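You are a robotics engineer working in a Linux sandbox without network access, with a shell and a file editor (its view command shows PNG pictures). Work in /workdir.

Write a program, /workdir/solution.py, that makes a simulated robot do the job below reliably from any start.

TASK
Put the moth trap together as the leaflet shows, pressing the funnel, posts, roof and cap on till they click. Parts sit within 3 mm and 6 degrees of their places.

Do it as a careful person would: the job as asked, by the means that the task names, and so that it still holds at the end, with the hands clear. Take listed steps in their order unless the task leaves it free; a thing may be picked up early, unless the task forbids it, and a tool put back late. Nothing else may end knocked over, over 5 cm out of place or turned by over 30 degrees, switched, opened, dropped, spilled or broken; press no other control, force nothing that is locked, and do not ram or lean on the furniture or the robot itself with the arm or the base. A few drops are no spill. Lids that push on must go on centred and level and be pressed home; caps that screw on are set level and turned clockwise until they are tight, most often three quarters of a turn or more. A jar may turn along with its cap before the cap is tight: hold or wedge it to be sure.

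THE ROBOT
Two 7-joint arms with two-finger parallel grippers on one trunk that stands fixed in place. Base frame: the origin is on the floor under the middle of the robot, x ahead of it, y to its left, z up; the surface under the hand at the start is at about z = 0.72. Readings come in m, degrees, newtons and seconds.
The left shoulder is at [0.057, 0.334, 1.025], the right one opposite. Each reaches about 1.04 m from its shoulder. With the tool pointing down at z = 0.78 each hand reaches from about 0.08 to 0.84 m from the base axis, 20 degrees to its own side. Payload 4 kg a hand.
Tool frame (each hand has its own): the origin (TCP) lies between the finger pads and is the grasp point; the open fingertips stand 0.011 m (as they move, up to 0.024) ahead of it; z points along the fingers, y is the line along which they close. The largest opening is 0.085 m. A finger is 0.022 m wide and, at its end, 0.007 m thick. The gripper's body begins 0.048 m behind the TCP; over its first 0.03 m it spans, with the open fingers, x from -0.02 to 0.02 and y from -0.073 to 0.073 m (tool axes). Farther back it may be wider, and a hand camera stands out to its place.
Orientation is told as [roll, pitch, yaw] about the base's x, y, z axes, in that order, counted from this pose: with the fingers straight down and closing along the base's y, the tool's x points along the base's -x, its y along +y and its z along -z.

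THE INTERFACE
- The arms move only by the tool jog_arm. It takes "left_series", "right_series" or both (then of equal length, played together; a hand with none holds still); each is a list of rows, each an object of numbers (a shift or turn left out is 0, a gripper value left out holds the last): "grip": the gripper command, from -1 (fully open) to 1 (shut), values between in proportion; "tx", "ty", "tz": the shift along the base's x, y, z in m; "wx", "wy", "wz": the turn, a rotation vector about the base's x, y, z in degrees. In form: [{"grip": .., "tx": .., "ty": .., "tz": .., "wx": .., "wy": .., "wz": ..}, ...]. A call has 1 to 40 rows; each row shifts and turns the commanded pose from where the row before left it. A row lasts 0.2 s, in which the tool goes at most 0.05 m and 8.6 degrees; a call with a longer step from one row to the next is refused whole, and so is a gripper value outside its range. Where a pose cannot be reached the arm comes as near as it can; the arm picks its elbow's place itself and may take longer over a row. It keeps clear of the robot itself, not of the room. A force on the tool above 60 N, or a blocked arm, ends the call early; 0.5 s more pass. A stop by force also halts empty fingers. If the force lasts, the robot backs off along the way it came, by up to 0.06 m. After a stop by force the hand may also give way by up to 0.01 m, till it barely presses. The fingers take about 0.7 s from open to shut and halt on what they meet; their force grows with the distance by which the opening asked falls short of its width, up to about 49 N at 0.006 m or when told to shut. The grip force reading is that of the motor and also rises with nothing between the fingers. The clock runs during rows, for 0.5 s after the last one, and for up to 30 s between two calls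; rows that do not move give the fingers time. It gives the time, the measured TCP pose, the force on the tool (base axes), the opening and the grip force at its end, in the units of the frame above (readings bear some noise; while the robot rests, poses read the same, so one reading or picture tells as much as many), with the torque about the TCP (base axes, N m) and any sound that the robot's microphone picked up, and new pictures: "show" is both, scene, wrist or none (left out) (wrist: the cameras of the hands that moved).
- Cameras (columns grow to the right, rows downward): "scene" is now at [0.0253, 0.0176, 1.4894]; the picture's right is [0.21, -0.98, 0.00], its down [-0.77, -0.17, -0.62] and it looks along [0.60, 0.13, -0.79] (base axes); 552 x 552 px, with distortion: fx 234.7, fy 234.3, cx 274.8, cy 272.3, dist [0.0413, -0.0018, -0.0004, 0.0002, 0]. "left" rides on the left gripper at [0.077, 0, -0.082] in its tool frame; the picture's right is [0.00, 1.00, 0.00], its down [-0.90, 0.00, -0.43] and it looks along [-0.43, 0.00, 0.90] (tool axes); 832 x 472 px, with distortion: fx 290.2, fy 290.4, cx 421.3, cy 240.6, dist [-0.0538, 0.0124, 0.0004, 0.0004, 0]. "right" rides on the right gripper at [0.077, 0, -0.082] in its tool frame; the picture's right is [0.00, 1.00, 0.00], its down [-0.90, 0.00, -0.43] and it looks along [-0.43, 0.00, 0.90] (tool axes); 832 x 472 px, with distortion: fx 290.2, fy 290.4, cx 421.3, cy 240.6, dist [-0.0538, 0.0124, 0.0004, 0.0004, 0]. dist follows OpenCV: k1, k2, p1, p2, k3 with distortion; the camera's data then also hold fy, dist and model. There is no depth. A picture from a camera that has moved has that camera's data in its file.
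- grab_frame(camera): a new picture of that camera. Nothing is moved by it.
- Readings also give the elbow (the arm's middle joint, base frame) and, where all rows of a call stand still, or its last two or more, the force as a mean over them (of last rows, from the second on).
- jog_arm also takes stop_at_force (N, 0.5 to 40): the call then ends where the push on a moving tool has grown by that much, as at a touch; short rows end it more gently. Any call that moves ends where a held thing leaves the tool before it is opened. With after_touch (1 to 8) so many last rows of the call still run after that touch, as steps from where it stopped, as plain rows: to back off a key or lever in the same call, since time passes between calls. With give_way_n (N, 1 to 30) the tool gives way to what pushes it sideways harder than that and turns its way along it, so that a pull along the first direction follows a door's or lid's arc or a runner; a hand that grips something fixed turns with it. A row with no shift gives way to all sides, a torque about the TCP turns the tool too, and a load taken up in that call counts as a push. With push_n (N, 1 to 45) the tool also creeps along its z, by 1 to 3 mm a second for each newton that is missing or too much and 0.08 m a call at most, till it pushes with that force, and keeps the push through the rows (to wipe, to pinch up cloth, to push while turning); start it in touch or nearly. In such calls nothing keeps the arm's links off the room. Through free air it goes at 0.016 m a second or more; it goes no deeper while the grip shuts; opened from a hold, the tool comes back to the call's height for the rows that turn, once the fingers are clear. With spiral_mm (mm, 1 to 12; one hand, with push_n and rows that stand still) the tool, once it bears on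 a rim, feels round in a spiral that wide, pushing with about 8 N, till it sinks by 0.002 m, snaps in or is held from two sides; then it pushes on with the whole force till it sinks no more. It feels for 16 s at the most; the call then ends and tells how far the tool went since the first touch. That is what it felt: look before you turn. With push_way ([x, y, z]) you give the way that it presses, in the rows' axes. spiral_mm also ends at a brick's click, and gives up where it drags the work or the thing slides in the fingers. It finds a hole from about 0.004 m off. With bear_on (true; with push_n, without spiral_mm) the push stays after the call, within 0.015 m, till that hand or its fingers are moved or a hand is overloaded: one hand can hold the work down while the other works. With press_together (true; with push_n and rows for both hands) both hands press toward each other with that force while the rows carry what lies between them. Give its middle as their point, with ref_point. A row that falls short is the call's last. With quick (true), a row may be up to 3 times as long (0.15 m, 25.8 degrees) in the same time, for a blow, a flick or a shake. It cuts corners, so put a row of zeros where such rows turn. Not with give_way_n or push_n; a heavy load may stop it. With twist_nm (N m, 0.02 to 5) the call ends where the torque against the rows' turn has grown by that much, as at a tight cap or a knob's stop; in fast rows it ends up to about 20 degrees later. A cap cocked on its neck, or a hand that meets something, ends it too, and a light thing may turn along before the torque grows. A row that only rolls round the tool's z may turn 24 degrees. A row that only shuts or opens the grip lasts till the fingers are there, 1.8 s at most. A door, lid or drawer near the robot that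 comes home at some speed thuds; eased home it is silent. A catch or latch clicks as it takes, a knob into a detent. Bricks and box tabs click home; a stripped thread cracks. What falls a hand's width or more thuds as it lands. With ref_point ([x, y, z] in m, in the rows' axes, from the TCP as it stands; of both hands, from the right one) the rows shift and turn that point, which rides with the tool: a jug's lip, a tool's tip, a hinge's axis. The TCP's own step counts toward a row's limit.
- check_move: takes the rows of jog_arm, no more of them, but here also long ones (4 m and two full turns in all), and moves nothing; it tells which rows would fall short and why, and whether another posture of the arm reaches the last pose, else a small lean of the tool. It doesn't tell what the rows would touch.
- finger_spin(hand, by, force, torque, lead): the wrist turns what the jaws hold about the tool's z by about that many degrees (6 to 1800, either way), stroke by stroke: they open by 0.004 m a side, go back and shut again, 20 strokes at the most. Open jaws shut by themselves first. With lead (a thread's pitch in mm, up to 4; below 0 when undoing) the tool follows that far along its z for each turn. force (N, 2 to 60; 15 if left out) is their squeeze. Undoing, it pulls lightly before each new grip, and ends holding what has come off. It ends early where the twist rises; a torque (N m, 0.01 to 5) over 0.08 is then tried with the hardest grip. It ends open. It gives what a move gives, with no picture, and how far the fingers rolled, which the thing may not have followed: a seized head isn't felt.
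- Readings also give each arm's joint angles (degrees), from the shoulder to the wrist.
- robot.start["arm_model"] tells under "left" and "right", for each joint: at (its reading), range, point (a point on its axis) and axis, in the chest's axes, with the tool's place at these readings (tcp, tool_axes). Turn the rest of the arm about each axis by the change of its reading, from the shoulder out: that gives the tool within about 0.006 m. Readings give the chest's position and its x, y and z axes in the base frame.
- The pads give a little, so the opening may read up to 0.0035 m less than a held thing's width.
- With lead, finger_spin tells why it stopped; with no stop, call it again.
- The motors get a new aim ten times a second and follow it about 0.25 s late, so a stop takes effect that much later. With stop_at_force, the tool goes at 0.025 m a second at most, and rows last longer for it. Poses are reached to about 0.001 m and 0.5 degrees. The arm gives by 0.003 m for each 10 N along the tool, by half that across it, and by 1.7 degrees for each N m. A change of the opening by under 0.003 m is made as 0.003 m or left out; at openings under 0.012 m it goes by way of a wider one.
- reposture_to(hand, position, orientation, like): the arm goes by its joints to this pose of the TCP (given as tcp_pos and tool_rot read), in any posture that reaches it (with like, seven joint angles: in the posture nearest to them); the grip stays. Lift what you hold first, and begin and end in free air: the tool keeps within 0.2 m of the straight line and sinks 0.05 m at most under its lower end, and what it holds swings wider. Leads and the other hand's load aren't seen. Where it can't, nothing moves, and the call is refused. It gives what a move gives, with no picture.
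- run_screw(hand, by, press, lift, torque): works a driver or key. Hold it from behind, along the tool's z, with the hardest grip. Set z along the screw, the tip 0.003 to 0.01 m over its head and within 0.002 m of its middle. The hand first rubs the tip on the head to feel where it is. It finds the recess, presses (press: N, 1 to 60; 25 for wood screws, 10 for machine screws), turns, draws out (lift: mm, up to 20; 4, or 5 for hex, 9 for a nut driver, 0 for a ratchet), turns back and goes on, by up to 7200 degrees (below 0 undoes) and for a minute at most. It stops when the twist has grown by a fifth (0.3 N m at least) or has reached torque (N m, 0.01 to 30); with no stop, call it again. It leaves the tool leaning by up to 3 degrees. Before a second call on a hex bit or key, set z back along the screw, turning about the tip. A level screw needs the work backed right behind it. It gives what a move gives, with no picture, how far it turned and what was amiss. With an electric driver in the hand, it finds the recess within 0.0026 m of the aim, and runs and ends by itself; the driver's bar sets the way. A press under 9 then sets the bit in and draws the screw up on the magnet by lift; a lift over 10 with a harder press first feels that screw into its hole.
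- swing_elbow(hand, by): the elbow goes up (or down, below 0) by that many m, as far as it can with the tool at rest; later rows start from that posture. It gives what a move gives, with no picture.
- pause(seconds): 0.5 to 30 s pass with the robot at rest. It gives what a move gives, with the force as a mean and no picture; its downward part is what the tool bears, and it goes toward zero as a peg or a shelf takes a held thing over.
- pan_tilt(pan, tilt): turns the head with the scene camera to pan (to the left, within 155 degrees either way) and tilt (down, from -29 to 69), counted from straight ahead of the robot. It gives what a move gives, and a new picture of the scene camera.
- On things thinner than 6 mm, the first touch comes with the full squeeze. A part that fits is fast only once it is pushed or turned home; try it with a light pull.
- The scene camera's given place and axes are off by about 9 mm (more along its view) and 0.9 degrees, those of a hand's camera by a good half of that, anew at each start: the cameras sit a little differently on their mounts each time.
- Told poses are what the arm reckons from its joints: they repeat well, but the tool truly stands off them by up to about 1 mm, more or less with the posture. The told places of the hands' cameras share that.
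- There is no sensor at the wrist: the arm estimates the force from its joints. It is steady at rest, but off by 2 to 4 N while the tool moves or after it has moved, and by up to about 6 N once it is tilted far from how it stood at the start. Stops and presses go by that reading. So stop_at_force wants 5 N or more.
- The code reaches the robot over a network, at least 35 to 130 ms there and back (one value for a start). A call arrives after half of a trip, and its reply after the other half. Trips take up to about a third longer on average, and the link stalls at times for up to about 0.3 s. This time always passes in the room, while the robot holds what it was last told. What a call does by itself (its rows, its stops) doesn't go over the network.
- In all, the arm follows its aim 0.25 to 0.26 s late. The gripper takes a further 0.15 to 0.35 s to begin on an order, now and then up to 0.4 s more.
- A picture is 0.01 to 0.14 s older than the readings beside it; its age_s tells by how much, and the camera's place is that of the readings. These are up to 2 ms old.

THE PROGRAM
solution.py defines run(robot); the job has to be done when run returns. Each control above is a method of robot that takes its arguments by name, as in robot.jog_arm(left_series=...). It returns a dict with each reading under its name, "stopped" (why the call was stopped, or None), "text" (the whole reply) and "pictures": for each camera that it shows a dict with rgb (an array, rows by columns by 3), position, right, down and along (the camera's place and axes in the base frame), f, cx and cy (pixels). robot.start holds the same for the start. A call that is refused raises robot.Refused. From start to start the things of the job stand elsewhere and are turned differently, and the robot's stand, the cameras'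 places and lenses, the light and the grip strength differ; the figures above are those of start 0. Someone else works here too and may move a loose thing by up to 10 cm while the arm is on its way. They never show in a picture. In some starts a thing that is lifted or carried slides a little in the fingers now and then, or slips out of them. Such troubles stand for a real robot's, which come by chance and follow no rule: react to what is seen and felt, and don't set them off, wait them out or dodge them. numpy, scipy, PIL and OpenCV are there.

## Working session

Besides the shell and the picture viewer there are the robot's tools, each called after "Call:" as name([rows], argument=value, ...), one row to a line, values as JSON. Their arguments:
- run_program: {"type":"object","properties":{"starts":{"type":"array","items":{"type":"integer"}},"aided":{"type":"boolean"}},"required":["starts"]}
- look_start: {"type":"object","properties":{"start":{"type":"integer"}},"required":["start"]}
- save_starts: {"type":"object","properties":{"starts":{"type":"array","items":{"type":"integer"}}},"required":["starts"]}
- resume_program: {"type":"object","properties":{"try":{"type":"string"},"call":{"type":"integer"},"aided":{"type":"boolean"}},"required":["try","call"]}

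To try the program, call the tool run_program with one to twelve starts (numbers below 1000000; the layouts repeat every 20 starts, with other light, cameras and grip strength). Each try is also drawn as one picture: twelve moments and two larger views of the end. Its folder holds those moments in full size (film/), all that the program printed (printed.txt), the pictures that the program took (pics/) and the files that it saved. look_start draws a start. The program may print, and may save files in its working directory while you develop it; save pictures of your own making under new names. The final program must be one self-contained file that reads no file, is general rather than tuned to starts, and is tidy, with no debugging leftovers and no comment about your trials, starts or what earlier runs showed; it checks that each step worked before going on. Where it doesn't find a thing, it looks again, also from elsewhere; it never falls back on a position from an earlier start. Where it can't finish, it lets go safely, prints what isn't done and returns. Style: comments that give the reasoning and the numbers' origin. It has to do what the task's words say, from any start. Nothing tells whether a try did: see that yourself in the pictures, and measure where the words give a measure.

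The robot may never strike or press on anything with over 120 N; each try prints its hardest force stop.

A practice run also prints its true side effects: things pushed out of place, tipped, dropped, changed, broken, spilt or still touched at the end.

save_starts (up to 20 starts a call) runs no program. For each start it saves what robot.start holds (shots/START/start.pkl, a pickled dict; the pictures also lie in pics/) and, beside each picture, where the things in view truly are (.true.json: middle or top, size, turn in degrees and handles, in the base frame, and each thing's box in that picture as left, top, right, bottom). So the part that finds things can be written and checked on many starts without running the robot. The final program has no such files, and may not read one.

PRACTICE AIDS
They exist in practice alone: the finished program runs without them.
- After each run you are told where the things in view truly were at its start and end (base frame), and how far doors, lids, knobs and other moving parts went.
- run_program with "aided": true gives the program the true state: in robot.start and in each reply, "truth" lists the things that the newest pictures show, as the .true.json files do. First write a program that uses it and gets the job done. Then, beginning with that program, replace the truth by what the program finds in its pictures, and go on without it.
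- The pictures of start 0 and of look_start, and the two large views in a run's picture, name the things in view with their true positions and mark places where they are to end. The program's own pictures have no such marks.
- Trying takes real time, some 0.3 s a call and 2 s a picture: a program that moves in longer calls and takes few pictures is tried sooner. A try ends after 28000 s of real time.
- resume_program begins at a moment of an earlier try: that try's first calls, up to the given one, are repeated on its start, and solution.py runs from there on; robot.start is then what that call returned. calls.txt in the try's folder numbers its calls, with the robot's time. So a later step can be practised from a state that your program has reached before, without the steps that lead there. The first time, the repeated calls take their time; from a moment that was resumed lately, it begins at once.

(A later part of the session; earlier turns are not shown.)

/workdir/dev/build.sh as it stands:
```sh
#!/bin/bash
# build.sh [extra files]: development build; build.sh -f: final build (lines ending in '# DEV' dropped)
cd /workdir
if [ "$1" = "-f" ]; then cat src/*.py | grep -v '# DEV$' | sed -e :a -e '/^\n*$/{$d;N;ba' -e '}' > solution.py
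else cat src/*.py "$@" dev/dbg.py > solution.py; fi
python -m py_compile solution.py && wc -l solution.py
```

```bash
cd /workdir; cat src/d_find.py src/e_hand.py src/f_plan.py
```

```text
# --------------------------------------------------------------------------------- finding

# All of the table that a hand can get at.
AREA = np.stack(np.meshgrid(np.arange(0.2, 0.96, 0.01), np.arange(-0.7, 0.76, 0.01)), -1)


def sightings(view, rests):
    """(score, thing) wherever on the table this one view suggests one of the resting poses."""
    shape = rests[0].shape
    hints = view.colours == shape.colour
    if shape.colour == WHITE:       # white counts only where it stands out from the bare table
        hints &= cv2.morphologyEx(view.mixes[BRIGHTNESS], cv2.MORPH_TOPHAT, np.ones((15, 15))) > 30
    to_hint = cv2.distanceTransform((~hints).astype(np.uint8), cv2.DIST_L2, 3)
    found = []
    for x, y in AREA[::5, ::5].reshape(-1, 2):
        middle = rests[0].middle + (x, y, TABLE)
        pixel = view.project(middle[None])[0]
        scale = view.focal[0] / apply(inv(view.camera), middle)[2]
        if scale < 0 or (np.abs(pixel - view.size / 2) > view.size / 2).any():
            continue
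        if to_hint[view.index(pixel)] > scale * (0.03 + shape.radius * (shape is BUCKET)):
            continue
        if any(score > 0.6 and norm(t.middle - middle) < 1.5 * shape.radius for score, t in found):
            continue
        reach = int(np.clip(0.032 * scale, 13, 35))     # covers the 50 mm between two places
        score, thing = max((slid(view, rest.moved(shift(x, y, TABLE)), reach) for rest in rests),
                           key=lambda result: result[0])
        if score > 0.2:
            found.append(slid(view, thing, 6))
    return found


def support(thing, views, known):
    """The thing's score in each view that ought to show a fair share of it."""
    reach = 3 if all(view.hand.calibrated for view in views) else 9
    return {view: slid(view, thing, reach, known)[0] for view in views
            if len(Edges(view, thing, known).pixels)
            > max(30, len(Edges(view.with_nothing_hidden(), thing).pixels) / 2)}


def witnesses(scores):
    """The views that show a thing, if most do and two at least. That rules out the leaflet's
    drawings of the parts, which do not lie at the table's height."""
    agreeing = [view for view, score in scores.items() if score > 0.35]
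    return agreeing if len(agreeing) > max(len(scores) / 2, 1) else []


def overlap(thing, other):
    """Whether the two would take up the same room, so that one of them is a mistake."""
    _, x, y, radius, foot, top = other.shape.solids.T
    middle = apply(inv(other.T), thing.middle)
    room = min(thing.shape.radius, thing.shape.height / 2) / 2
    return np.any((np.hypot(middle[0] - x, middle[1] - y) < radius + room)
                  & (middle[2] > foot - room) & (middle[2] < top + room + 0.003))


def find(rests, views, known=()):
    """All things that rest on the table in one of these ways, the surest first."""
    guesses = sorted(((score, view, thing) for view in views for score, thing in sightings(view, rests)
                      if score > 0.35 and not any(overlap(thing, other) for other in known)),
                     key=lambda guess: -guess[0])
    tried, found = [], []
    for _, view, thing in guesses:
        if len(tried) < 40 and all(norm(thing.middle - middle) > 0.008 for middle in tried):
            tried.append(thing.middle)
            if agreeing := witnesses(scores := support(thing, views, known)):
                refit(thing, agreeing if view.hand.calibrated else [view], known)
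                thing.merit = thing.agreement * sum(scores.values()) / (len(scores) + 1)
                if thing.agreement > 0.5 and not any(overlap(thing, other) for other in known):
                    found.append(thing)
    return distinct(found)


def distinct(things):
    """Of things that are the same one seen twice, or seen in two ways, keep the best."""
    apart = []
    for thing in sorted(things, key=lambda thing: -thing.merit):
        if all(norm((thing.middle - other.middle)[:2]) > max(1.8 * thing.shape.radius, 0.02)
               for other in apart):
            apart.append(thing)
    return apart


def same_way_round(thing, earlier):
    """Pictures do not tell which way round a post or a cap lies, so keep what was known of it."""
    if thing.shape.two_way and thing.lies and any(
            old.lies and norm(old.middle - thing.middle) < 0.12 and old.T[:, 2] @ thing.T[:, 2] < 0
            for old in earlier):
        return thing.reversed()
    return thing


def find_pads(view):
    """Shift the camera on its mount, by up to 15 mm, until the open fingers are where it sees them."""
    hand, trials = view.hand, []
    for depth in np.arange(-0.015, 0.016, 0.003):
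        hand.mount = hand.told_mount @ shift(0, 0, depth)
        score, offset = PadEdges(view).best_shift(35)
        across = -offset / view.focal * inv(hand.mount)[2, 3]
        trials.append((score, hand.mount @ shift(*across, 0)))
    hand.mount = max(trials, key=lambda trial: trial[0])[1]
    adjust([], [view], (6, 4, 2), hands=[hand])


def calibrate(hands, views):
    """Fit the cameras' mounts to the pads and to the three large parts."""
    things = [thing for shape in (FUNNEL, ROOF, BUCKET)
              for thing in find([Thing(shape)], views)[:1]]
    adjust(things, views, (10, 6, 4, 3, 2, 2), hands=hands)
    note('calibrate', [round(float(x.agreement), 2) for x in things + hands], *[np.r_[(inv(h.told_mount) @ h.mount)[:3, 3] * 1000, rotation_vector((inv(h.told_mount) @ h.mount)[:3, :3])] for h in hands])  # DEV
    if sum(thing.agreement > 0.7 for thing in things) < 2 or min(hand.agreement for hand in hands) < 0.5:
        raise Setback('the cameras could not be checked against the parts')
    for hand in hands:
        hand.calibrated = True


def orange_columns(views, known):
    """The rack and the cage's stand, 26 mm high at most: wherever most views see orange."""
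    cells = np.c_[AREA.reshape(-1, 2), np.full(AREA[..., 0].size, TABLE + 0.02)]
    colours = np.array([view.colour_at(view.project(cells)) for view in views])
    orange = (colours == ORANGE).sum(0) > np.maximum((colours != HIDDEN).sum(0) / 2, 1)
    for thing in known:
        orange &= norm(cells[:, :2] - thing.middle[:2], axis=1) > thing.shape.radius + 0.005
    return np.c_[cells[orange, :2], np.tile((0.008, TABLE + 0.026), (orange.sum(), 1))]


# ---------------------------------------------------------------------------------- moving

OPENING = 0.024     # the jaws come down 12 mm clear of either side of a part


def hand_spheres(gap):
    """Spheres (x, y, z, radius) that fill the hand, in the tool's axes. The first 12 are the tips."""
    half, tip = gap / 2, fingertip(gap)
    spheres = [(x, side * (half + 0.0035), tip - back, 0.0035)
               for x in (-0.0075, 0, 0.0075) for side in (1, -1) for back in (0.0035, 0.012)]
    for side in (1, -1):
        spheres += [(0, side * (half + out), tip - back, radius) for out, back, radius in (
            (0.007, 0.015, 0.007), (0.006, 0.028, 0.011), (0.009, 0.046, 0.014), (0.027, 0.049, 0.009))]
    spheres += [(0, y, -0.066, 0.021) for y in np.linspace(-0.055, 0.055, 6)]      # the body
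    spheres += [(0, 0, z, 0.048) for z in np.arange(-0.105, -0.35, -0.04)]         # the wrist
    return np.array(spheres + [(0.05, 0, -0.105, 0.025), (0.08, 0, -0.09, 0.024)])  # the camera


def rim_spheres(thing):
    """Points round the rims of a thing, as spheres without size."""
    angles = np.radians(np.arange(0, 360, 30))
    points = [(x + radius * np.cos(a), y + radius * np.sin(a), z)
              for _, x, y, radius, *ends in thing.shape.solids for z in ends for a in angles]
    return np.c_[apply(thing.T, points), np.zeros(len(points))]


def beside_and_above(T, spheres, columns):
    """How far each sphere's middle is outside each column's flank, and above its top."""
    centres = apply(T, spheres[:, :3])[:, None]
    return (norm(centres[..., :2] - columns[:, :2], axis=2) - columns[:, 2],
            centres[..., 2] - columns[:, 3])


def clearance(T, spheres, columns):
    beside, above = beside_and_above(T, spheres, columns)
    return (np.hypot(np.maximum(beside, 0), np.maximum(above, 0)) - spheres[:, 3:]).min()


def raised(T, height):
    return shift(0, 0, height) @ T


def step_between(a, b):
    values = *(b[:3, 3] - a[:3, 3]), *rotation_vector(b[:3, :3] @ a[:3, :3].T)
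    return dict(zip(('tx', 'ty', 'tz', 'wx', 'wy', 'wz'), map(float, values)))


def rows_along(poses, stride):
    """Rows through the poses that start and end gently, within `stride` and 7 degrees a row."""
    poses = np.array(poses)
    turns = Rotation.from_matrix(poses[:, :3, :3])
    lengths = np.hypot(norm(np.diff(poses[:, :3, 3], axis=0), axis=1) / stride,
                       np.degrees((turns[1:] * turns[:-1].inv()).magnitude()) / 7)
    at = np.r_[0, np.cumsum(lengths + 1e-6)]
    time = np.linspace(0, 1, int(1.5 * at[-1]) + 2)
    wanted = np.minimum(time * time * (3 - 2 * time), 1) * at[-1]       # top speed 1.5 times the mean
    places = np.stack([np.interp(wanted, at, poses[:, k, 3]) for k in range(3)], 1)
    path = [pose(R, place) for R, place in zip(Slerp(at, turns)(wanted).as_matrix(), places)]
    return [step_between(a, b) for a, b in zip(path, path[1:])]


class Hand:
    """One arm with its gripper and camera."""

    def __init__(self, robot, side):
        self.robot, self.side = robot, side
        self.outward = 1 if side == 'left' else -1
        self.shoulder = np.array([0.057, 0.334 * self.outward, 1.025])
        self.home = tool_pose((0.33, 0.43 * self.outward, 1.05), 55 * self.outward)
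        self.held = None        # the Thing in the fingers, in the tool's axes
        self.taken_at = None    # the tool's pose when they closed on it
        self.least_gap = 0.0    # a smaller gap means that it is gone
        self.clicks = 0
        self.read(robot.start)
        picture = robot.start['pictures'][side]
        axes = Rotation.from_matrix(np.c_[picture['right'], picture['down'], picture['along']])
        self.mount = self.told_mount = inv(self.tool) @ pose(axes.as_matrix(), picture['position'])
        self.calibrated = False
        self.agreement = self.edges_seen = 0    # how well its pads fitted the picture

    def read(self, reply):
        angles = Rotation.from_euler('xyz', reply[self.side + '_tool_rot'], degrees=True)
        self.tool = pose(angles.as_matrix() @ DOWNWARD, reply[self.side + '_tcp_pos'])
        self.gap = reply[self.side + '_finger_gap']
        self.force = np.array(reply.get(self.side + '_mean force', reply[self.side + '_wrist_force']))
        self.listen(reply)
        if self.held and ('left the tool' in (reply['stopped'] or '') or self.gap < self.least_gap):
            self.held = None
            raise Lost('it slipped out of the fingers')
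        return reply['stopped']

    def listen(self, reply):
        self.clicks += sum(line.count('snap') + line.count('click')
                           for line in reply['text'].splitlines() if 'heard' in line)
        return reply

    def jog(self, rows, **options):
        """Play the rows; returns why they were stopped, if they were."""
        for first in range(0, len(rows), 40):
            series = {self.side + '_series': rows[first:first + 40]}
            stopped = self.read(self.robot.jog_arm(**series, **options))
            if stopped:
                return stopped

    def look(self):
        return View(self.listen(self.robot.grab_frame(camera=self.side))['pictures'][self.side], self)

    def set_gap(self, gap):
        self.jog([{'grip': float(np.clip(1 - 2 * gap / 0.085, -1, 1))}])

    def unfold(self):
        """Go home with the elbow up and the wrist on the branch that `posture` assumes."""
        try:
            self.read(self.robot.reposture_to(
                hand=self.side, position=self.home[:3, 3].tolist(),
                orientation=[0, 0, 55 * self.outward], like=[-68, 5, -55, 103, 4, 74, 145]))
        except self.robot.Refused as why:
            print(f'The {self.side} arm stays in the posture it has: {why}')

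    def posture(self, T):
        """With the elbow up: the wrist's distance from the shoulder, its bend, and its roll from
        the end stop. Upper arm 0.421, forearm 0.314 and hand 0.31 are from the arm's model."""
        pointing = T[:3, 2]
        span = T[:3, 3] - 0.3095 * pointing - self.shoulder
        reach = norm(span)
        cosine = np.clip((0.421 ** 2 + reach ** 2 - 0.314 ** 2) / (2 * 0.421 * reach), -1, 1)
        upward = unit(UP - span * span[2] / reach ** 2)
        forearm = span - 0.421 * (cosine * span / reach + np.sqrt(1 - cosine ** 2) * upward)
        roll = self.outward * heading((-forearm @ T[:3, 0], -forearm @ T[:3, 1]))
        return reach, angle_between(forearm, pointing), (roll + 10) % 360 - 10

    def strain(self, T):
        """How awkward a pose is: 0 to about 5, or infinite near a joint's limit or a stretch."""
        reach, bend, roll = self.posture(T)
        if not (0.31 < reach < 0.724 and 12 < bend < 112 and 8 < roll < 340):
            return np.inf
        return (max(reach - 0.62, 0) / 0.05) ** 2 + ((roll - 90) / 120) ** 2 + max(30 - roll, 0) / 20

    def unwound(self, T):
        """Place, yaw and lean, with the yaw counted so that the wrist never passes its stop."""
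        yaw, lean = yaw_and_lean(T)
        about = heading(T[:3, 3] - self.shoulder) + self.outward * self.posture(T)[2]
        return np.r_[T[:3, 3], about + wrapped(yaw - about), lean]

    def route(self, start, goal, spheres, columns):
        """Three legs: straight up, over all columns with 20 mm to spare, straight down."""
        ends = np.linspace(self.unwound(start), self.unwound(goal), 25)
        poses = [tool_pose(end[:3], end[3], end[4:]) for end in ends]
        lifts = np.zeros(25)
        for k, T in enumerate(poses):
            beside, above = beside_and_above(T, spheres, columns)
            lifts[k] = np.max(0.02 + spheres[:, 3:] - above, initial=0,
                              where=beside < spheres[:, 3:] + 0.025)
        # A string pulled tight over the needed heights makes a smooth arch.
        for i, j in itertools.combinations(range(25), 2):
            lifts[i:j + 1] = np.maximum(lifts[i:j + 1], np.linspace(lifts[i], lifts[j], j - i + 1))
        arch = [raised(T, lift) for T, lift in zip(poses, lifts)]
        return [[start, arch[0]], arch, [arch[-1], goal]]

    def spheres(self, gap=None, held=None):
        held = held or self.held
        own = hand_spheres(self.gap if gap is None else gap)
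        return np.r_[own, rim_spheres(held)] if held else own

    def can_follow(self, stops):
        ends = np.concatenate([np.linspace(self.unwound(a), self.unwound(b), 8)[1:]
                               for a, b in zip([self.tool, *stops], stops)])
        poses = [tool_pose(end[:3], end[3], end[4:]) for end in ends]
        rows = [step_between(a, b) for a, b in zip([self.tool, *poses], poses)]
        return 'fall short' not in self.robot.check_move(**{self.side + '_series': rows})['text']

    def travel(self, goal, columns, floor=TABLE + CAGE.height):
        """Someone may have moved things, so as a rule keep above the tallest of the small parts."""
        legs = self.route(self.tool, goal, self.spheres(), np.r_[columns, [(0, 0, 9, floor)]])
        stride = 0.03 if self.held else 0.045
        self.follow([row for leg in legs for row in rows_along(leg, stride)], goal)

    def move(self, goal, stride=0.02):
        self.follow(rows_along([self.tool, goal], stride), goal)

    def follow(self, rows, goal):
        stopped = self.jog(rows)
        if stopped or norm(self.tool[:3, 3] - goal[:3, 3]) > 0.01:
            raise Setback(f'the {self.side} arm did not get where it was sent ({stopped})')

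    def settle(self, goal, point):
        """The joints stick by up to 1 mm; correct until a point of the tool is within 0.25 mm."""
        self.move(goal)
        for _ in range(4):
            off = apply(goal, point) - apply(self.tool, point)
            if norm(off[:2]) < 0.00025 and norm(rotation_vector(goal[:3, :3] @ self.tool[:3, :3].T)) < 0.4:
                break
            self.jog([step_between(self.tool, goal)])

    def feel_down(self, distance):
        """Go down until something pushes back with 6 N; less would be within the force's error."""
        count = int(distance / 0.002) + 1
        return self.jog([{'tz': -distance / count}] * count, stop_at_force=6)

    def press(self):
        """Push down harder step by step until it clicks, and ease off. The arm yields by 1 mm for
        2.4 N. Push fits take up to 45 N (task), and the robot stops by itself at 60 N. A hand that
        sinks by 6 mm bears on nothing firm, or slides along what it holds."""
        clicks, pushed, top = self.clicks, 0.0, self.tool[2, 3]
        while self.clicks == clicks and self.force[2] < 51 and top - self.tool[2, 3] < 0.006:
            step = 0.003 if self.force[2] < 40 else 0.0015
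            if self.jog([{'tz': -step / 2}] * 2 + [{}] * 2):
                return
            pushed += step
            note('press', pushed * 1000, (top - self.tool[2, 3]) * 1000, self.force, self.clicks - clicks)  # DEV
        self.jog([{'tz': (pushed - (top - self.tool[2, 3])) / 4}] * 4)

    def let_go(self):
        """Open and rise straight up, until the fingers are 20 mm above what they held."""
        held, self.held = self.held.moved(self.tool), None
        self.set_gap(self.gap + OPENING)
        lowest = apply(self.tool, self.spheres()[:, :3])[:, 2].min()
        self.move(raised(self.tool, held.columns()[:, 3].max() + 0.02 - lowest))


# -------------------------------------------------------------------------------- planning

TABLE_TOP = [(0, 0, 9, TABLE)]      # as a column
TILTS = (0, 12, -12, 22, -22, 33, -33, 45, -45, 57, -57, 68, -68, 78, -78, 90, -90)


@dataclass
class Plan:
    """A way to bring a thing to a goal. `grasp` is the tool's pose in the thing's axes."""
    cost: float
    part: Part
    thing: Thing
    hand: Hand
    grasp: np.ndarray
    goal: np.ndarray


def workable(tool):
    """The jaws stay level, and the hand leans about their line by 60 degrees at most."""
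    return abs(tool[2, 1]) < 0.2 and tool[2, 2] < -0.5


def grasps(part, thing):
    """Tool poses in the part's axes, with the grip 11 mm behind the fingertips if there is room."""
    tip = fingertip(part.width)
    corners = [(0.011, 0, tip), (-0.011, 0, tip)]
    ground = max(thing.middle[2] - part.shape.radius, TABLE) if thing.lies else TABLE
    for grip, tilt in itertools.product(part.grips, TILTS):
        grasp = grip @ turn(y=tilt) @ pose(DOWNWARD) @ shift(0, 0, 0.011 - tip)
        tool = thing.T @ raised(grasp, max(part.floor - apply(grasp, corners)[:, 2].min(), 0))
        if workable(tool):
            lowest = apply(tool, corners)[:, 2].min()
            yield inv(thing.T) @ raised(tool, max(ground + 0.0018 - lowest, 0))


def crowding(T, spheres, columns):
    """A cost that begins 25 mm from the nearest column and is infinite within 2 mm of it."""
    room = clearance(T, spheres, columns)
    return np.inf if room < 0.002 else (max(0.025 - room, 0) / 0.01) ** 2


def leaflet_cost(T, spheres, x):
    """The leaflet stands behind the parts and leans back by about 20 degrees. It is taken to begin
    at x, or at 0.72 if that is farther: no part of the hand should go beyond that."""
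    centres = apply(T, spheres[:, :3])
    beyond = centres[:, 0] + spheres[:, 3] - max(x, 0.72) - 0.3 * (centres[:, 2] - TABLE)
    return (max(beyond.max(), 0) / 0.01) ** 2


def effort(hand, T, rise):
    """Cost of working at a pose and at `rise` above it. An upright hand sees and aims best."""
    return hand.strain(T) + hand.strain(raised(T, rise)) + (angle_between(T[:3, 2], -UP) / 15) ** 2


def placements(hand, part, grasp, goals, columns):
    """(cost, goal) for the goals at which this hand can put the part, the cheapest first."""
    spheres = hand_spheres(part.width + OPENING)[20:]       # the fingers belong next to the seat
    columns = np.r_[columns, TABLE_TOP]
    costs = [(effort(hand, tool, part.depth + 0.025), tool, goal)
             for goal in goals if workable(tool := goal @ grasp)]
    costs = [(cost + crowding(tool, spheres, columns) + leaflet_cost(tool, spheres, goal[0, 3]), goal)
             for cost, tool, goal in costs if cost < np.inf]
    return sorted((entry for entry in costs if entry[0] < np.inf), key=lambda entry: entry[0])


def plans(hands, part, thing, goals, columns):
    """The ways to take the thing and put it at one of the goals, from the easiest 60 grasps."""
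    spheres = hand_spheres(part.width + OPENING)
    own = np.r_[thing.columns(), TABLE_TOP]
    picks = []
    for grasp in grasps(part, thing):
        tool = thing.T @ grasp
        if clearance(tool, spheres[20:], own) > 0.005:
            cost = (crowding(tool, spheres, columns)
                    + leaflet_cost(tool, spheres, thing.middle[0] + part.shape.radius + 0.025))
            picks += [(cost + effort(hand, tool, 0.08), hand, grasp) for hand in hands]
    found = []
    for cost, hand, grasp in sorted(picks, key=lambda pick: pick[0]):
        if cost < np.inf and len(found) < 60:
            found += [Plan(cost + more, part, thing, hand, grasp, goal)
                      for more, goal in placements(hand, part, grasp, goals, columns)[:1]]
    return found


def room_at(spot, columns):
    return (norm(columns[:, :2] - spot[:2], axis=1) - columns[:, 2]).min()


def spots(x_range, y_range):
    return [np.array([x, y, TABLE]) for x in np.arange(*x_range, 0.01) for y in np.arange(*y_range, 0.01)]


def open_spots(columns):
    """The most open places to the right of, before and to the left of the robot, with room for
    the longest part to lie in."""
    best = [max(spots((0.4, 0.62), (y - 0.12, y + 0.12)), key=lambda spot: room_at(spot, columns))
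            for y in (-0.24, 0, 0.24)]
    return [spot for spot in best if room_at(spot, columns) > 0.05]


def working_spot(hands, trap, columns):
    """A free place for the bucket that both arms reach upright, or None if its own will do.
    At the height of the cap, that is within 0.6 m of both shoulders."""
    def stretch(spot):
        return max(norm(spot[:2] - hand.shoulder[:2]) for hand in hands)

    def cost(spot):
        room = room_at(spot, columns) - BUCKET.radius
        return (np.inf if room < 0.025 else (max(0.07 - room, 0) / 0.015) ** 2
                + (max(stretch(spot) - 0.53, 0) / 0.025) ** 2 + norm(spot - here) / 0.2)

    here = trap.T[:3, 3]
    best = min(spots((0.38, 0.6), (-0.16, 0.17)), key=cost)
    return best if stretch(here) > 0.6 and cost(best) < cost(here) - 1 else None
```

```bash
cd /workdir; cat src/g_job.py; cat dev/x2.py dev/dbg.py
```

```text
# --------------------------------------------------------------------------------- the job

# x, y, z and yaw of the left hand for looking over the table; the right hand mirrors them. The
# quarter turn between them tells the camera's offset on the hand from the places of the parts.
VIEWPOINTS = np.array([(0.42, 0.22, 1.08, 10), (0.60, 0.20, 1.04, 15),
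                       (0.55, -0.02, 1.04, 90), (0.55, 0.20, 1.04, 100)])
OTHER_VIEWPOINTS = np.array([(0, 0, 0, 0), (-0.03, 0.1, 0, 20), (-0.09, -0.04, 0.02, 35)])
ATTEMPTS = 8


class Job:
    def __init__(self, robot):
        self.robot = robot
        self.hands = [Hand(robot, side) for side in ('left', 'right')]
        self.bucket, *self.todo = parts_in_order()
        self.built = BUCKET         # the shape of the parts that are finished
        self.trap = None            # those as a Thing, with the next part if it sits on them
        self.loose = {}             # for each shape, the Things of it on the table
        self.blocks = np.zeros((0, 4))
        self.surveys = 0
        self.may_be_upside_down = False

    # What is where

    def things(self, without=None):
        known = [self.trap, *itertools.chain(*self.loose.values())]
        return [thing for thing in known if thing and thing is not without]

    def columns(self, without=None):
        return np.concatenate([self.blocks] + [thing.columns() for thing in self.things(without)])

    @property
    def holder(self):
        return next((hand for hand in self.hands if hand.held), None)

    @property
    def next_is_on(self):
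        return self.trap.shape is not self.built

    def make_way(self, hand):
        for other in self.hands:
            if other is not hand and norm(other.tool[:3, 3] - other.home[:3, 3]) > 0.02:
                other.travel(other.home, self.columns())

    def travel(self, hand, goal, **options):
        self.make_way(hand)
        hand.travel(goal, self.columns(), **options)

    def survey(self):
        """Look over the table with the empty hands, from other places each time."""
        points = VIEWPOINTS + OTHER_VIEWPOINTS[self.surveys % len(OTHER_VIEWPOINTS)]
        self.surveys += 1
        views = []
        for hand in self.hands:
            if not hand.held:
                self.travel(hand, hand.home)
                for k, (x, y, z, yaw) in enumerate(points):
                    self.travel(hand, tool_pose((x, y * hand.outward, z), yaw * hand.outward))
                    if k == 0 and not hand.calibrated:
                        hand.set_gap(0.085)
                        find_pads(hand.look())
                    elif hand.gap > 0.003:
                        hand.set_gap(0)         # shut fingers hide least
                    views.append(hand.look())
        if not self.hands[0].calibrated:
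            calibrate(self.hands, views)
        self.find_trap(views)
        if not self.holder:
            self.find_loose(views)
            self.blocks = orange_columns(views, self.things())

    def find_trap(self, views):
        """The next part may be on it already, if it was let go or fell just over its seat."""
        part = self.todo[0]
        before = heading(self.trap.T[:, 0]) if self.trap else 0
        for shape in (self.built.joined(part.shape, part.seat), self.built):
            for trap in find([Thing(shape)], views)[:1]:
                # The three sockets look alike, so take the turn that is nearest to the last.
                trap.T = trap.T @ turn(z=120 * round((before - heading(trap.T[:, 0])) / 120))
                on_top = Thing(part.shape, trap.T @ shift(*part.seat))
                if shape is self.built or witnesses(support(on_top, views, [Thing(self.built, trap.T)])):
                    self.trap = trap
                    note('found trap', trap.T[:3, 3] * 1000, heading(trap.T[:, 0]), trap.agreement, 'next is on', self.next_is_on)  # DEV
                    return
        raise Setback('the bucket is not to be seen')

    def find_loose(self, views):
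        earlier, self.loose = self.loose, {}
        missing = self.todo[1:] if self.next_is_on else self.todo
        for part in sorted(missing, key=lambda part: -part.shape.radius):
            if part.shape not in self.loose:
                wanted = sum(other.shape is part.shape for other in missing)
                found = find([part.upright or Thing(part.shape)], views, self.things())
                if part.fallen and (self.surveys > 1 or len(found) < wanted):
                    found = distinct(found + find(part.fallen, views, self.things()))
                self.loose[part.shape] = [same_way_round(thing, earlier.get(part.shape, []))
                                          for thing in found[:wanted]]
                note('found', part.name, *[np.r_[t.middle * 1000, t.T[2, 2], t.agreement, t.merit] for t in found])  # DEV

    def follow(self, thing, view, behind=()):
        """Bring a thing's pose up to date from a close view; it must still be about where it was."""
        before = thing.middle  # DEV
        thing.T = slid(view, thing, 20, behind)[1].T
        refit(thing, [view], behind)
        note('follow', thing.middle * 1000, (thing.middle - before) * 1000, thing.agreement, thing.edges_seen)  # DEV
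        if thing.agreement < 0.45 or thing.edges_seen < 25:
            raise Setback('it is not where it was')
        return view

    # Taking and setting down

    def plans(self, part, things, goals):
        return [plan for thing in things
                for plan in plans(self.hands, part, thing, goals, self.columns(thing))]

    def choose(self, options):
        """The cheapest plan that the arm can really follow."""
        for plan in sorted(options, key=lambda plan: plan.cost)[:30]:
            self.make_way(plan.hand)
            pick, place = plan.thing.T @ plan.grasp, plan.goal @ plan.grasp
            if plan.hand.can_follow([raised(pick, 0.08), pick, raised(pick, 0.08),
                                     raised(place, plan.part.depth + 0.025), place]):
                note('plan', plan.part.name, plan.hand.side, plan.cost, plan.hand.unwound(pick), plan.hand.unwound(place))  # DEV
                return plan
            note('cannot follow', plan.hand.side, plan.cost, LAST['text'][:150])  # DEV

    def take(self, plan):
        if plan is None:
            raise Setback('no hand can get at it')
        part, thing, hand, grasp = plan.part, plan.thing, plan.hand, plan.grasp
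        hand.set_gap(part.width + OPENING)
        lowest = apply(thing.T @ grasp, hand_spheres(part.width)[:12, :3])[:, 2].min()
        clear = thing.columns()[:, 3].max() + 0.01 - lowest
        self.travel(hand, raised(thing.T @ grasp, 0.08))
        far = self.follow(thing, hand.look(), self.things(thing))
        hand.move(raised(thing.T @ grasp, clear))
        near = self.follow(thing, hand.look(), self.things(thing))
        adjust([thing], [far, near], behind=self.things(thing))
        tool = thing.T @ grasp
        hand.settle(raised(tool, clear), (0, 0, 0))
        hand.feel_down(hand.tool[2, 3] - tool[2, 3])
        if hand.tool[2, 3] > tool[2, 3] + 0.003:
            raise Setback('the fingers met something on their way down')
        hand.set_gap(0)
        note('gripped', hand.gap * 1000, (hand.tool[:3, 3] - tool[:3, 3]) * 1000)  # DEV
        if abs(hand.gap - part.width) > 0.0035:
            hand.set_gap(part.width + OPENING)
            raise Setback('the fingers did not close on it properly')
        # The jaws have centred it and lined it up. Only the arm's miss along them is left, and
        # that is known better than a picture of a small part could tell it.
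        miss = inv(hand.tool) @ tool
        held = shift(*miss[:3, 3] * (1, 0, 1)) @ turn(y=rotation_vector(miss[:3, :3])[1]) @ inv(grasp)
        grip = min((apply(held, grip[:3, 3]) for grip in part.grips), key=norm)
        pivot = shift(*grip) @ turn(y=np.degrees(np.arctan2(-held[0, 2], -held[2, 2])))
        hand.held = Thing(part.shape, held, (0.0004, 0.0004, 0.002, 0.5, 0.4, 1.5), pivot)
        hand.least_gap, hand.taken_at = hand.gap - 0.003, hand.tool
        if thing is self.trap:
            self.trap = None
        else:
            self.loose[part.shape].remove(thing)
        return hand

    def set_down(self, hand, tool, **options):
        self.travel(hand, raised(tool, 0.02), **options)
        hand.feel_down(0.025)
        hand.let_go()

    def bring_bucket_near(self):
        spot = working_spot(self.hands, self.trap, self.columns(self.trap))
        if spot is not None:
            goals = [shift(*spot) @ turn(z=yaw) for yaw in range(0, 360, 20)]
            plan = self.choose(self.plans(self.bucket, [self.trap], goals))
            hand = self.take(plan)
            self.set_down(hand, plan.goal @ inv(hand.held.T), floor=TABLE)
            self.trap = Thing(BUCKET, plan.goal)
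            self.follow(self.trap, hand.look())

    def lay_out(self, part, thing, upside_down=False):
        """Lay a small part on its side in the open, so that a hand can take it from there to its
        seat. Taken with a lean and set down with the opposite one, it makes a quarter turn."""
        def cost(lain):
            return min((plan.cost for plan in self.plans(part, [lain], self.seats(part))), default=99)

        def turned_over(lain):
            return lain.reversed() if upside_down else lain

        ways = [part.fallen[0].moved(shift(*spot) @ turn(z=yaw))
                for spot in open_spots(self.columns(thing)) for yaw in range(0, 360, 30)]
        goals = [turned_over(lain).T @ turn(z=roll)
                 for lain in sorted(ways, key=cost)[:8] for roll in range(0, 360, 15)]
        plan = self.choose(self.plans(part, [thing], goals)) or self.choose(
            self.plans(part.by_its_ends(), [thing], goals) if thing.lies else [])
        hand = self.take(plan)
        self.set_down(hand, plan.goal @ inv(hand.held.T))
        self.loose[part.shape].append(turned_over(Thing(part.shape, plan.goal, part.fallen[0].doubt)))

    # Fitting

    def seats(self, part):
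        """The poses in which the part may sit. Only the roof's holes tie its turn to the trap's."""
        turns = range(0, 360, 120 if part.shape is ROOF else 15)
        return [self.trap.T @ shift(*part.seat) @ turn(z=yaw) for yaw in turns]

    def measure(self, hand):
        """Fit the trap and the held part to one picture, so that the camera's errors cancel."""
        view = hand.look()
        held = hand.held.moved(hand.tool)
        before = self.trap.middle  # DEV
        held.T = searched(held, [view], SLIDE, np.arange(-4, 13) / 1000)
        if held.shape.keyed:
            # Round grips are really many-sided; the jaws turn them until they bear on two flats.
            held.T = searched(held, [view], TURN, range(-12, 13))
        self.trap.T = slid(view, self.trap, 20, [held])[1].T
        refit(self.trap, [view], [held])
        adjust([self.trap, held], [view], (6, 4, 2.5, 2))
        d = inv(hand.held.pivot) @ inv(hand.tool) @ held.T @ inv(hand.held.T) @ hand.held.pivot  # DEV
        note('measure trap', self.trap.T[:3, 3] * 1000, (self.trap.middle - before) * 1000, heading(self.trap.T[:, 0]), self.trap.agreement, self.trap.edges_seen, 'held', d[:3, 3] * 1000, rotation_vector(d[:3, :3]), held.agreement, held.edges_seen)  # DEV
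        if self.trap.agreement < 0.5 or self.trap.edges_seen < 80:
            raise Setback('the trap is not where it was')
        return inv(hand.tool) @ held.T

    def side_view(self, hand, hover):
        """A wide part hides the trap under it. Find a pose beside it that shows most of the trap."""
        view, best = hand.look(), (0, hover)
        for yaw in range(0, 360, 30):
            view.tool = shift(*rotation([0, 0, yaw])[:, 0] * 0.13) @ hover
            cost = hand.strain(view.tool) + leaflet_cost(view.tool, hand.spheres(), 0)
            shown = len(Edges(view, self.trap, [hand.held.moved(view.tool)]).pixels)
            best = max(best, (shown / (10 + cost), view.tool), key=lambda entry: entry[0])
        return best[1]

    def insert(self, hand, part, goal):
        seat = inv(self.trap.T) @ goal
        held = hand.held.T

        def aim(height):
            self.trap.level()
            return raised(self.trap.T @ seat, height) @ inv(held)

        wide = part.shape.radius > 0.05
        hover = part.depth + 0.02
        for nudge in (0, 0, 0.0012, -0.0012):
            self.travel(hand, self.side_view(hand, aim(hover)) if wide else aim(hover))
            held = self.measure(hand)
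            if wide:
                self.travel(hand, aim(hover))
            else:
                hand.move(aim(part.depth + 0.008))
                held = self.measure(hand)
            # What one picture leaves least certain is the distance along the camera's view.
            across = shift(*unit(hand.tool[:3, 0] * (1, 1, 0)) * nudge)
            hand.settle(across @ aim(part.depth + 0.003), held[:3, 3])
            touched = hand.feel_down(part.depth + 0.01)
            proud = hand.tool[2, 3] - aim(0)[2, 3]
            note('down', proud * 1000, (apply(hand.tool, held[:3, 3]) - apply(aim(0), held[:3, 3])) * 1000, hand.force)  # DEV
            if touched and proud < min(0.55 * part.depth, 0.006):
                return
            hand.move(raised(hand.tool, hover - proud), stride=0.01)
        hand.held.doubt *= 4        # it may have turned in the fingers: let the pictures decide
        raise Setback('it did not go into its place')

    def pick_up(self, part):
        """Take the part in a grasp that suits its seat, by way of another if none does yet."""
        things = self.loose.get(part.shape)
        if not things:
            raise Setback('it is not to be seen')
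        plan = self.choose(self.plans(part, things, self.seats(part)))
        if plan is None and things[-1].lies:
            self.lay_out(part, things[-1])
            plan = self.choose(self.plans(part, things, self.seats(part)))
        hand = self.take(plan)
        self.may_be_upside_down = plan.thing.lies and part.shape is POST
        return hand, plan.goal

    def put_on(self, part):
        """Take the part, unless it is held already, set it into its seat and let go of it."""
        if hand := self.holder:
            options = placements(hand, part, inv(hand.held.T), self.seats(part), self.columns())
            if not options:
                raise Setback('the hand cannot reach its place')
            goal = options[0][1]
        else:
            hand, goal = self.pick_up(part)
        self.count_clicks_anew()
        self.insert(hand, part, goal)
        if part.shape is FUNNEL:
            # From now on the sockets tell the trap's turn. Pressed at its boss, the funnel would tip.
            self.trap.T = shift(*self.trap.T[:3, 3]) @ turn(z=heading(hand.tool @ hand.held.T[:, 0]))
        elif part.clicks and not self.clicked and angle_between(hand.tool[:3, 2], -UP) < 25:
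            hand.press()        # a hand that leans more would give way sideways
        hand.let_go()
        self.trap.shape = self.built.joined(part.shape, part.seat)
        return hand

    def go_over(self, part):
        """Hold a hand 20 mm over the part in the trap, its fingers set for pressing on it. Their
        six turns all pass between the funnel's bosses. If it has to lean, it presses near the
        low edge of its tips."""
        gap, height = part.face
        spot = apply(self.trap.T, part.seat) + UP * (height + 0.02)
        tools = [tool_pose(spot, heading(self.trap.T[:, 0]) + yaw) @ turn(y=tilt)
                 @ shift(0.006 * np.sign(tilt), 0, -fingertip(gap))
                 for yaw in range(0, 360, 60) for tilt in TILTS[:7]]
        options = sorted(((effort(hand, tool, 0.03) + norm(hand.tool[:3, 3] - spot) / 0.3, hand, tool)
                          for hand in self.hands for tool in tools), key=lambda option: option[0])
        for _, hand, tool in options[:20]:
            self.make_way(hand)
            if hand.can_follow([raised(tool, 0.03), raised(tool, -0.03)]):
                self.travel(hand, raised(tool, 0.02))
                hand.set_gap(gap)
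                self.follow(self.trap, hand.look())
                hand.move(shift(*apply(self.trap.T, part.seat)[:2] - spot[:2], 0) @ tool)
                return hand
        raise Setback('no hand can get over it')

    def inspect(self, hand, part):
        """See that the part sits within the task's 3 mm and 6 degrees of its place."""
        view = self.follow(self.trap, hand.look())
        seat = self.trap.T @ shift(*part.seat)
        placed = Thing(part.shape, seat, (0.002, 0.002, 0.002, 3, 3, 3))
        adjust([placed], [view], behind=[Thing(self.built, self.trap.T)])
        off = norm(placed.middle - Thing(part.shape, seat).middle)
        tilt = angle_between(placed.T[:3, 2], UP)
        note('inspect', off * 1000, tilt, placed.agreement, placed.edges_seen, 'clicked', self.clicked)  # DEV
        if placed.agreement < 0.4 or off > 0.003 or tilt > 6:
            raise Setback('it does not sit in its place')

    def count_clicks_anew(self):
        for hand in self.hands:
            hand.clicks = 0

    @property
    def clicked(self):
        return any(hand.clicks for hand in self.hands)

    def turn_over(self, part):
        """A post's ends look alike, but only one of them clicks into the funnel."""
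        post = Thing(POST, self.trap.T @ shift(*part.seat))
        self.trap.shape = self.built
        self.loose[POST].append(post)
        self.lay_out(part, post, upside_down=True)

    def fit_next(self):
        part = self.todo[0]
        hand = self.go_over(part) if self.next_is_on else self.put_on(part)
        self.inspect(hand, part)
        if part.clicks and not self.clicked:
            hand = self.go_over(part)
            hand.feel_down(0.026)
            hand.press()
            hand.move(raised(hand.tool, 0.04))
            self.inspect(hand, part)
            if not self.clicked:
                if self.may_be_upside_down:
                    self.turn_over(part)
                raise Setback('it did not click')
        self.built = self.trap.shape
        self.todo.remove(part)
        self.count_clicks_anew()

    # Keeping at it

    def put_back(self):
        if hand := self.holder:
            self.set_down(hand, hand.taken_at)

    def persist(self, name, step, look_first=False):
        """Try a step, each time after a fresh look. A held part is kept through one setback;
        after the second it goes back, to be taken anew."""
        kept = None
        for attempt in range(ATTEMPTS):
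            try:
                held = self.holder and self.holder.held
                if held and (held is kept or held.shape is BUCKET):
                    self.put_back()
                kept = held
                if attempt or look_first:
                    self.survey()
                step()
                return True
            except (Setback, self.robot.Refused) as why:
                print(f'{name}: {why}')
                note('SETBACK', name, why)  # DEV
        return False

    def assemble(self):
        for hand in self.hands:
            hand.unfold()
        # If the bucket cannot be moved, the hands may still reach it where it stands.
        look_first = not self.persist('bucket', self.bring_bucket_near, look_first=True)
        while self.todo and self.persist(self.todo[0].name, self.fit_next, look_first):
            look_first = False

    def withdraw(self):
        for step in (self.put_back, lambda: self.make_way(None)):
            try:
                step()
            except (Setback, self.robot.Refused) as why:
                print(f'Withdrawing: {why}')


def run(robot):
    job = Job(robot)
    try:
        job.assemble()
    finally:
        job.withdraw()
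        print('Not fitted: ' + ', '.join(part.name for part in job.todo) if job.todo
              else 'The moth trap is put together.')


# ---- development only: drop parts on purpose
import random as _random
DROP={'left':None}
_jog=Hand.jog
def _dropping_jog(self,rows,**options):
    if 'rng' not in DROP:
        DROP['rng']=_random.Random(int(abs(self.mount[0,3]*1e9+self.robot.start['left_tcp_pos'][0]*1e5))+SEED)
        DROP['left']={k:DROP['rng'].uniform(2,45) for k in DROP['rng'].sample(WHICH,COUNT)}
    name={id(BUCKET):'bucket',id(FUNNEL):'funnel',id(POST):'post',id(ROOF):'roof',id(CAGE):'cage',id(CAP):'cap'}[id(self.held.shape)] if self.held else None
    if name in DROP['left'] and not options and len(rows)>4 and 'tx' in rows[0]:
        k=int(DROP['left'][name]); DROP['left'][name]-=len(rows)
        if k<len(rows):
            del DROP['left'][name]
            rows=[dict(r) for r in rows[:k+3]]; rows[max(k-1,0)]['grip']=float(1-2*(self.gap+.008)/.085)
            self.held=None; _jog(self,rows); note('DROPPED',name,self.tool[:3,3])
            raise Lost('dropped on purpose: '+name)
    return _jog(self,rows,**options)
Hand.jog=_dropping_jog
SEED=0; WHICH=['funnel','roof','cage','cap']; COUNT=4; ATTEMPTS=3


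# ---- development wrapper (not part of the final program)
import pickle as _pickle, time as _time, traceback as _tb
np.set_printoptions(suppress=True,linewidth=200)
class _Robot:
    def __init__(s,r): s._r=r; s.start=r.start; s.Refused=r.Refused; s.log=[]; s.n=0; s._keep('start',{},r.start)
    def _keep(s,name,kw,reply):
        d=dict(reply)
        if d.get('pictures'): d['pictures']={c:{k:(cv2.imencode('.png',v)[1] if k=='rgb' else v) for k,v in p.items()} for c,p in d['pictures'].items()}
        s.log.append((name,kw,d))
    def __getattr__(s,name):
        def call(**kw):
            global LAST
            try: reply=getattr(s._r,name)(**kw)
            except s._r.Refused as e: s.log.append((name,kw,{'refused':str(e)})); raise
            s._keep(name,kw,reply); LAST=reply; return reply
        return call
_run=run
def run(robot):
    global ROBOT
    ROBOT=r=_Robot(robot); t=_time.process_time()
    try: _run(r)
    except Exception: print(_tb.format_exc())
    finally:
        _pickle.dump(r.log,open('log.pkl','wb')); open('notes.txt','w').write('\n'.join(NOTES))
        print('calls',len(r.log),'cpu %.0f'%(_time.process_time()-t))
NOTES=[]
def note(*a): NOTES.append('%d '%len(ROBOT.log)+' '.join(str(np.round(x,2)) if isinstance(x,(float,np.ndarray,np.floating)) else str(x) for x in a))
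```

```bash
cd /workdir; cp -r src /tmp/src_ctx4; dev/build.sh -f; grep -n "note(\|LAST" solution.py
```

```text
1427 solution.py
```

Call:
run_program(starts=[100,101])

```text
start 100: the program ran to its end; ended at 411 s after 276 calls; force stops 0; side effects: none; picture: runs/023_start100/film.png
truly, at the start (base frame, m): trap bucket middle [0.66, 0.1, 0.77], turned -90.0 degrees; lure cage middle [0.678, 0.452, 0.756], turned -112.0 degrees; trap funnel middle [0.523, 0.3, 0.754], turned -62.0 degrees; trap post middle [0.522, -0.111, 0.758], turned -73.0 degrees; trap post middle [0.536, -0.159, 0.758], turned -73.0 degrees; trap post middle [0.55, -0.207, 0.758], turned -73.0 degrees; trap roof middle [0.742, -0.116, 0.733], turned 173.0 degrees; cage cap middle [0.59, 0.568, 0.728], turned 16.0 degrees; post rack middle [0.536, -0.159, 0.73], turned -73.0 degrees; cage stand middle [0.59, 0.48, 0.733], turned -90.0 degrees
truly, at the end (base frame, m): trap bucket middle [0.43, 0.042, 0.77], turned -88.0 degrees; lure cage middle [0.43, 0.042, 0.924], turned -174.0 degrees; trap funnel middle [0.43, 0.042, 0.845], turned -135.0 degrees; trap post middle [0.373, 0.027, 0.897], turned -28.0 degrees; trap post middle [0.472, 0.001, 0.897], turned -44.0 degrees; trap post middle [0.445, 0.099, 0.897], turned -43.0 degrees; trap roof middle [0.43, 0.042, 0.928], turned -135.0 degrees; cage cap middle [0.43, 0.042, 0.962], turned -43.0 degrees; cage stand middle [0.59, 0.48, 0.733], turned -90.0 degrees
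The moth trap is put together.

start 101: the program ran to its end; ended at 469 s after 277 calls; force stops 0; side effects: none; picture: runs/023_start101/film.png
truly, at the start (base frame, m): trap bucket middle [0.73, -0.154, 0.77], turned -113.0 degrees; lure cage middle [0.792, 0.211, 0.756], turned 122.0 degrees; trap funnel middle [0.61, 0.067, 0.754], turned -64.0 degrees; trap post middle [0.444, -0.169, 0.758], turned -76.0 degrees; trap post middle [0.456, -0.218, 0.758], turned -76.0 degrees; trap post middle [0.468, -0.266, 0.758], turned -76.0 degrees; trap roof middle [0.649, -0.396, 0.733], turned -155.0 degrees; cage cap middle [0.78, 0.052, 0.728], turned -66.0 degrees; cage stand middle [0.59, 0.33, 0.733], turned -90.0 degrees; post rack middle [0.456, -0.218, 0.73], turned -76.0 degrees
truly, at the end (base frame, m): trap bucket middle [0.4, -0.002, 0.77], turned -74.0 degrees; lure cage middle [0.401, -0.003, 0.924], turned 46.0 degrees; trap funnel middle [0.4, -0.002, 0.845], turned -76.0 degrees; trap post middle [0.384, -0.059, 0.897], turned -77.0 degrees; trap roof middle [0.4, -0.002, 0.928], turned -75.0 degrees; cage cap middle [0.401, -0.003, 0.962], turned -142.0 degrees; post rack middle [0.456, -0.218, 0.73], turned -76.0 degrees; cage stand middle [0.59, 0.33, 0.733], turned -90.0 degrees
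funnel: it is not where it was
The moth trap is put together.
```

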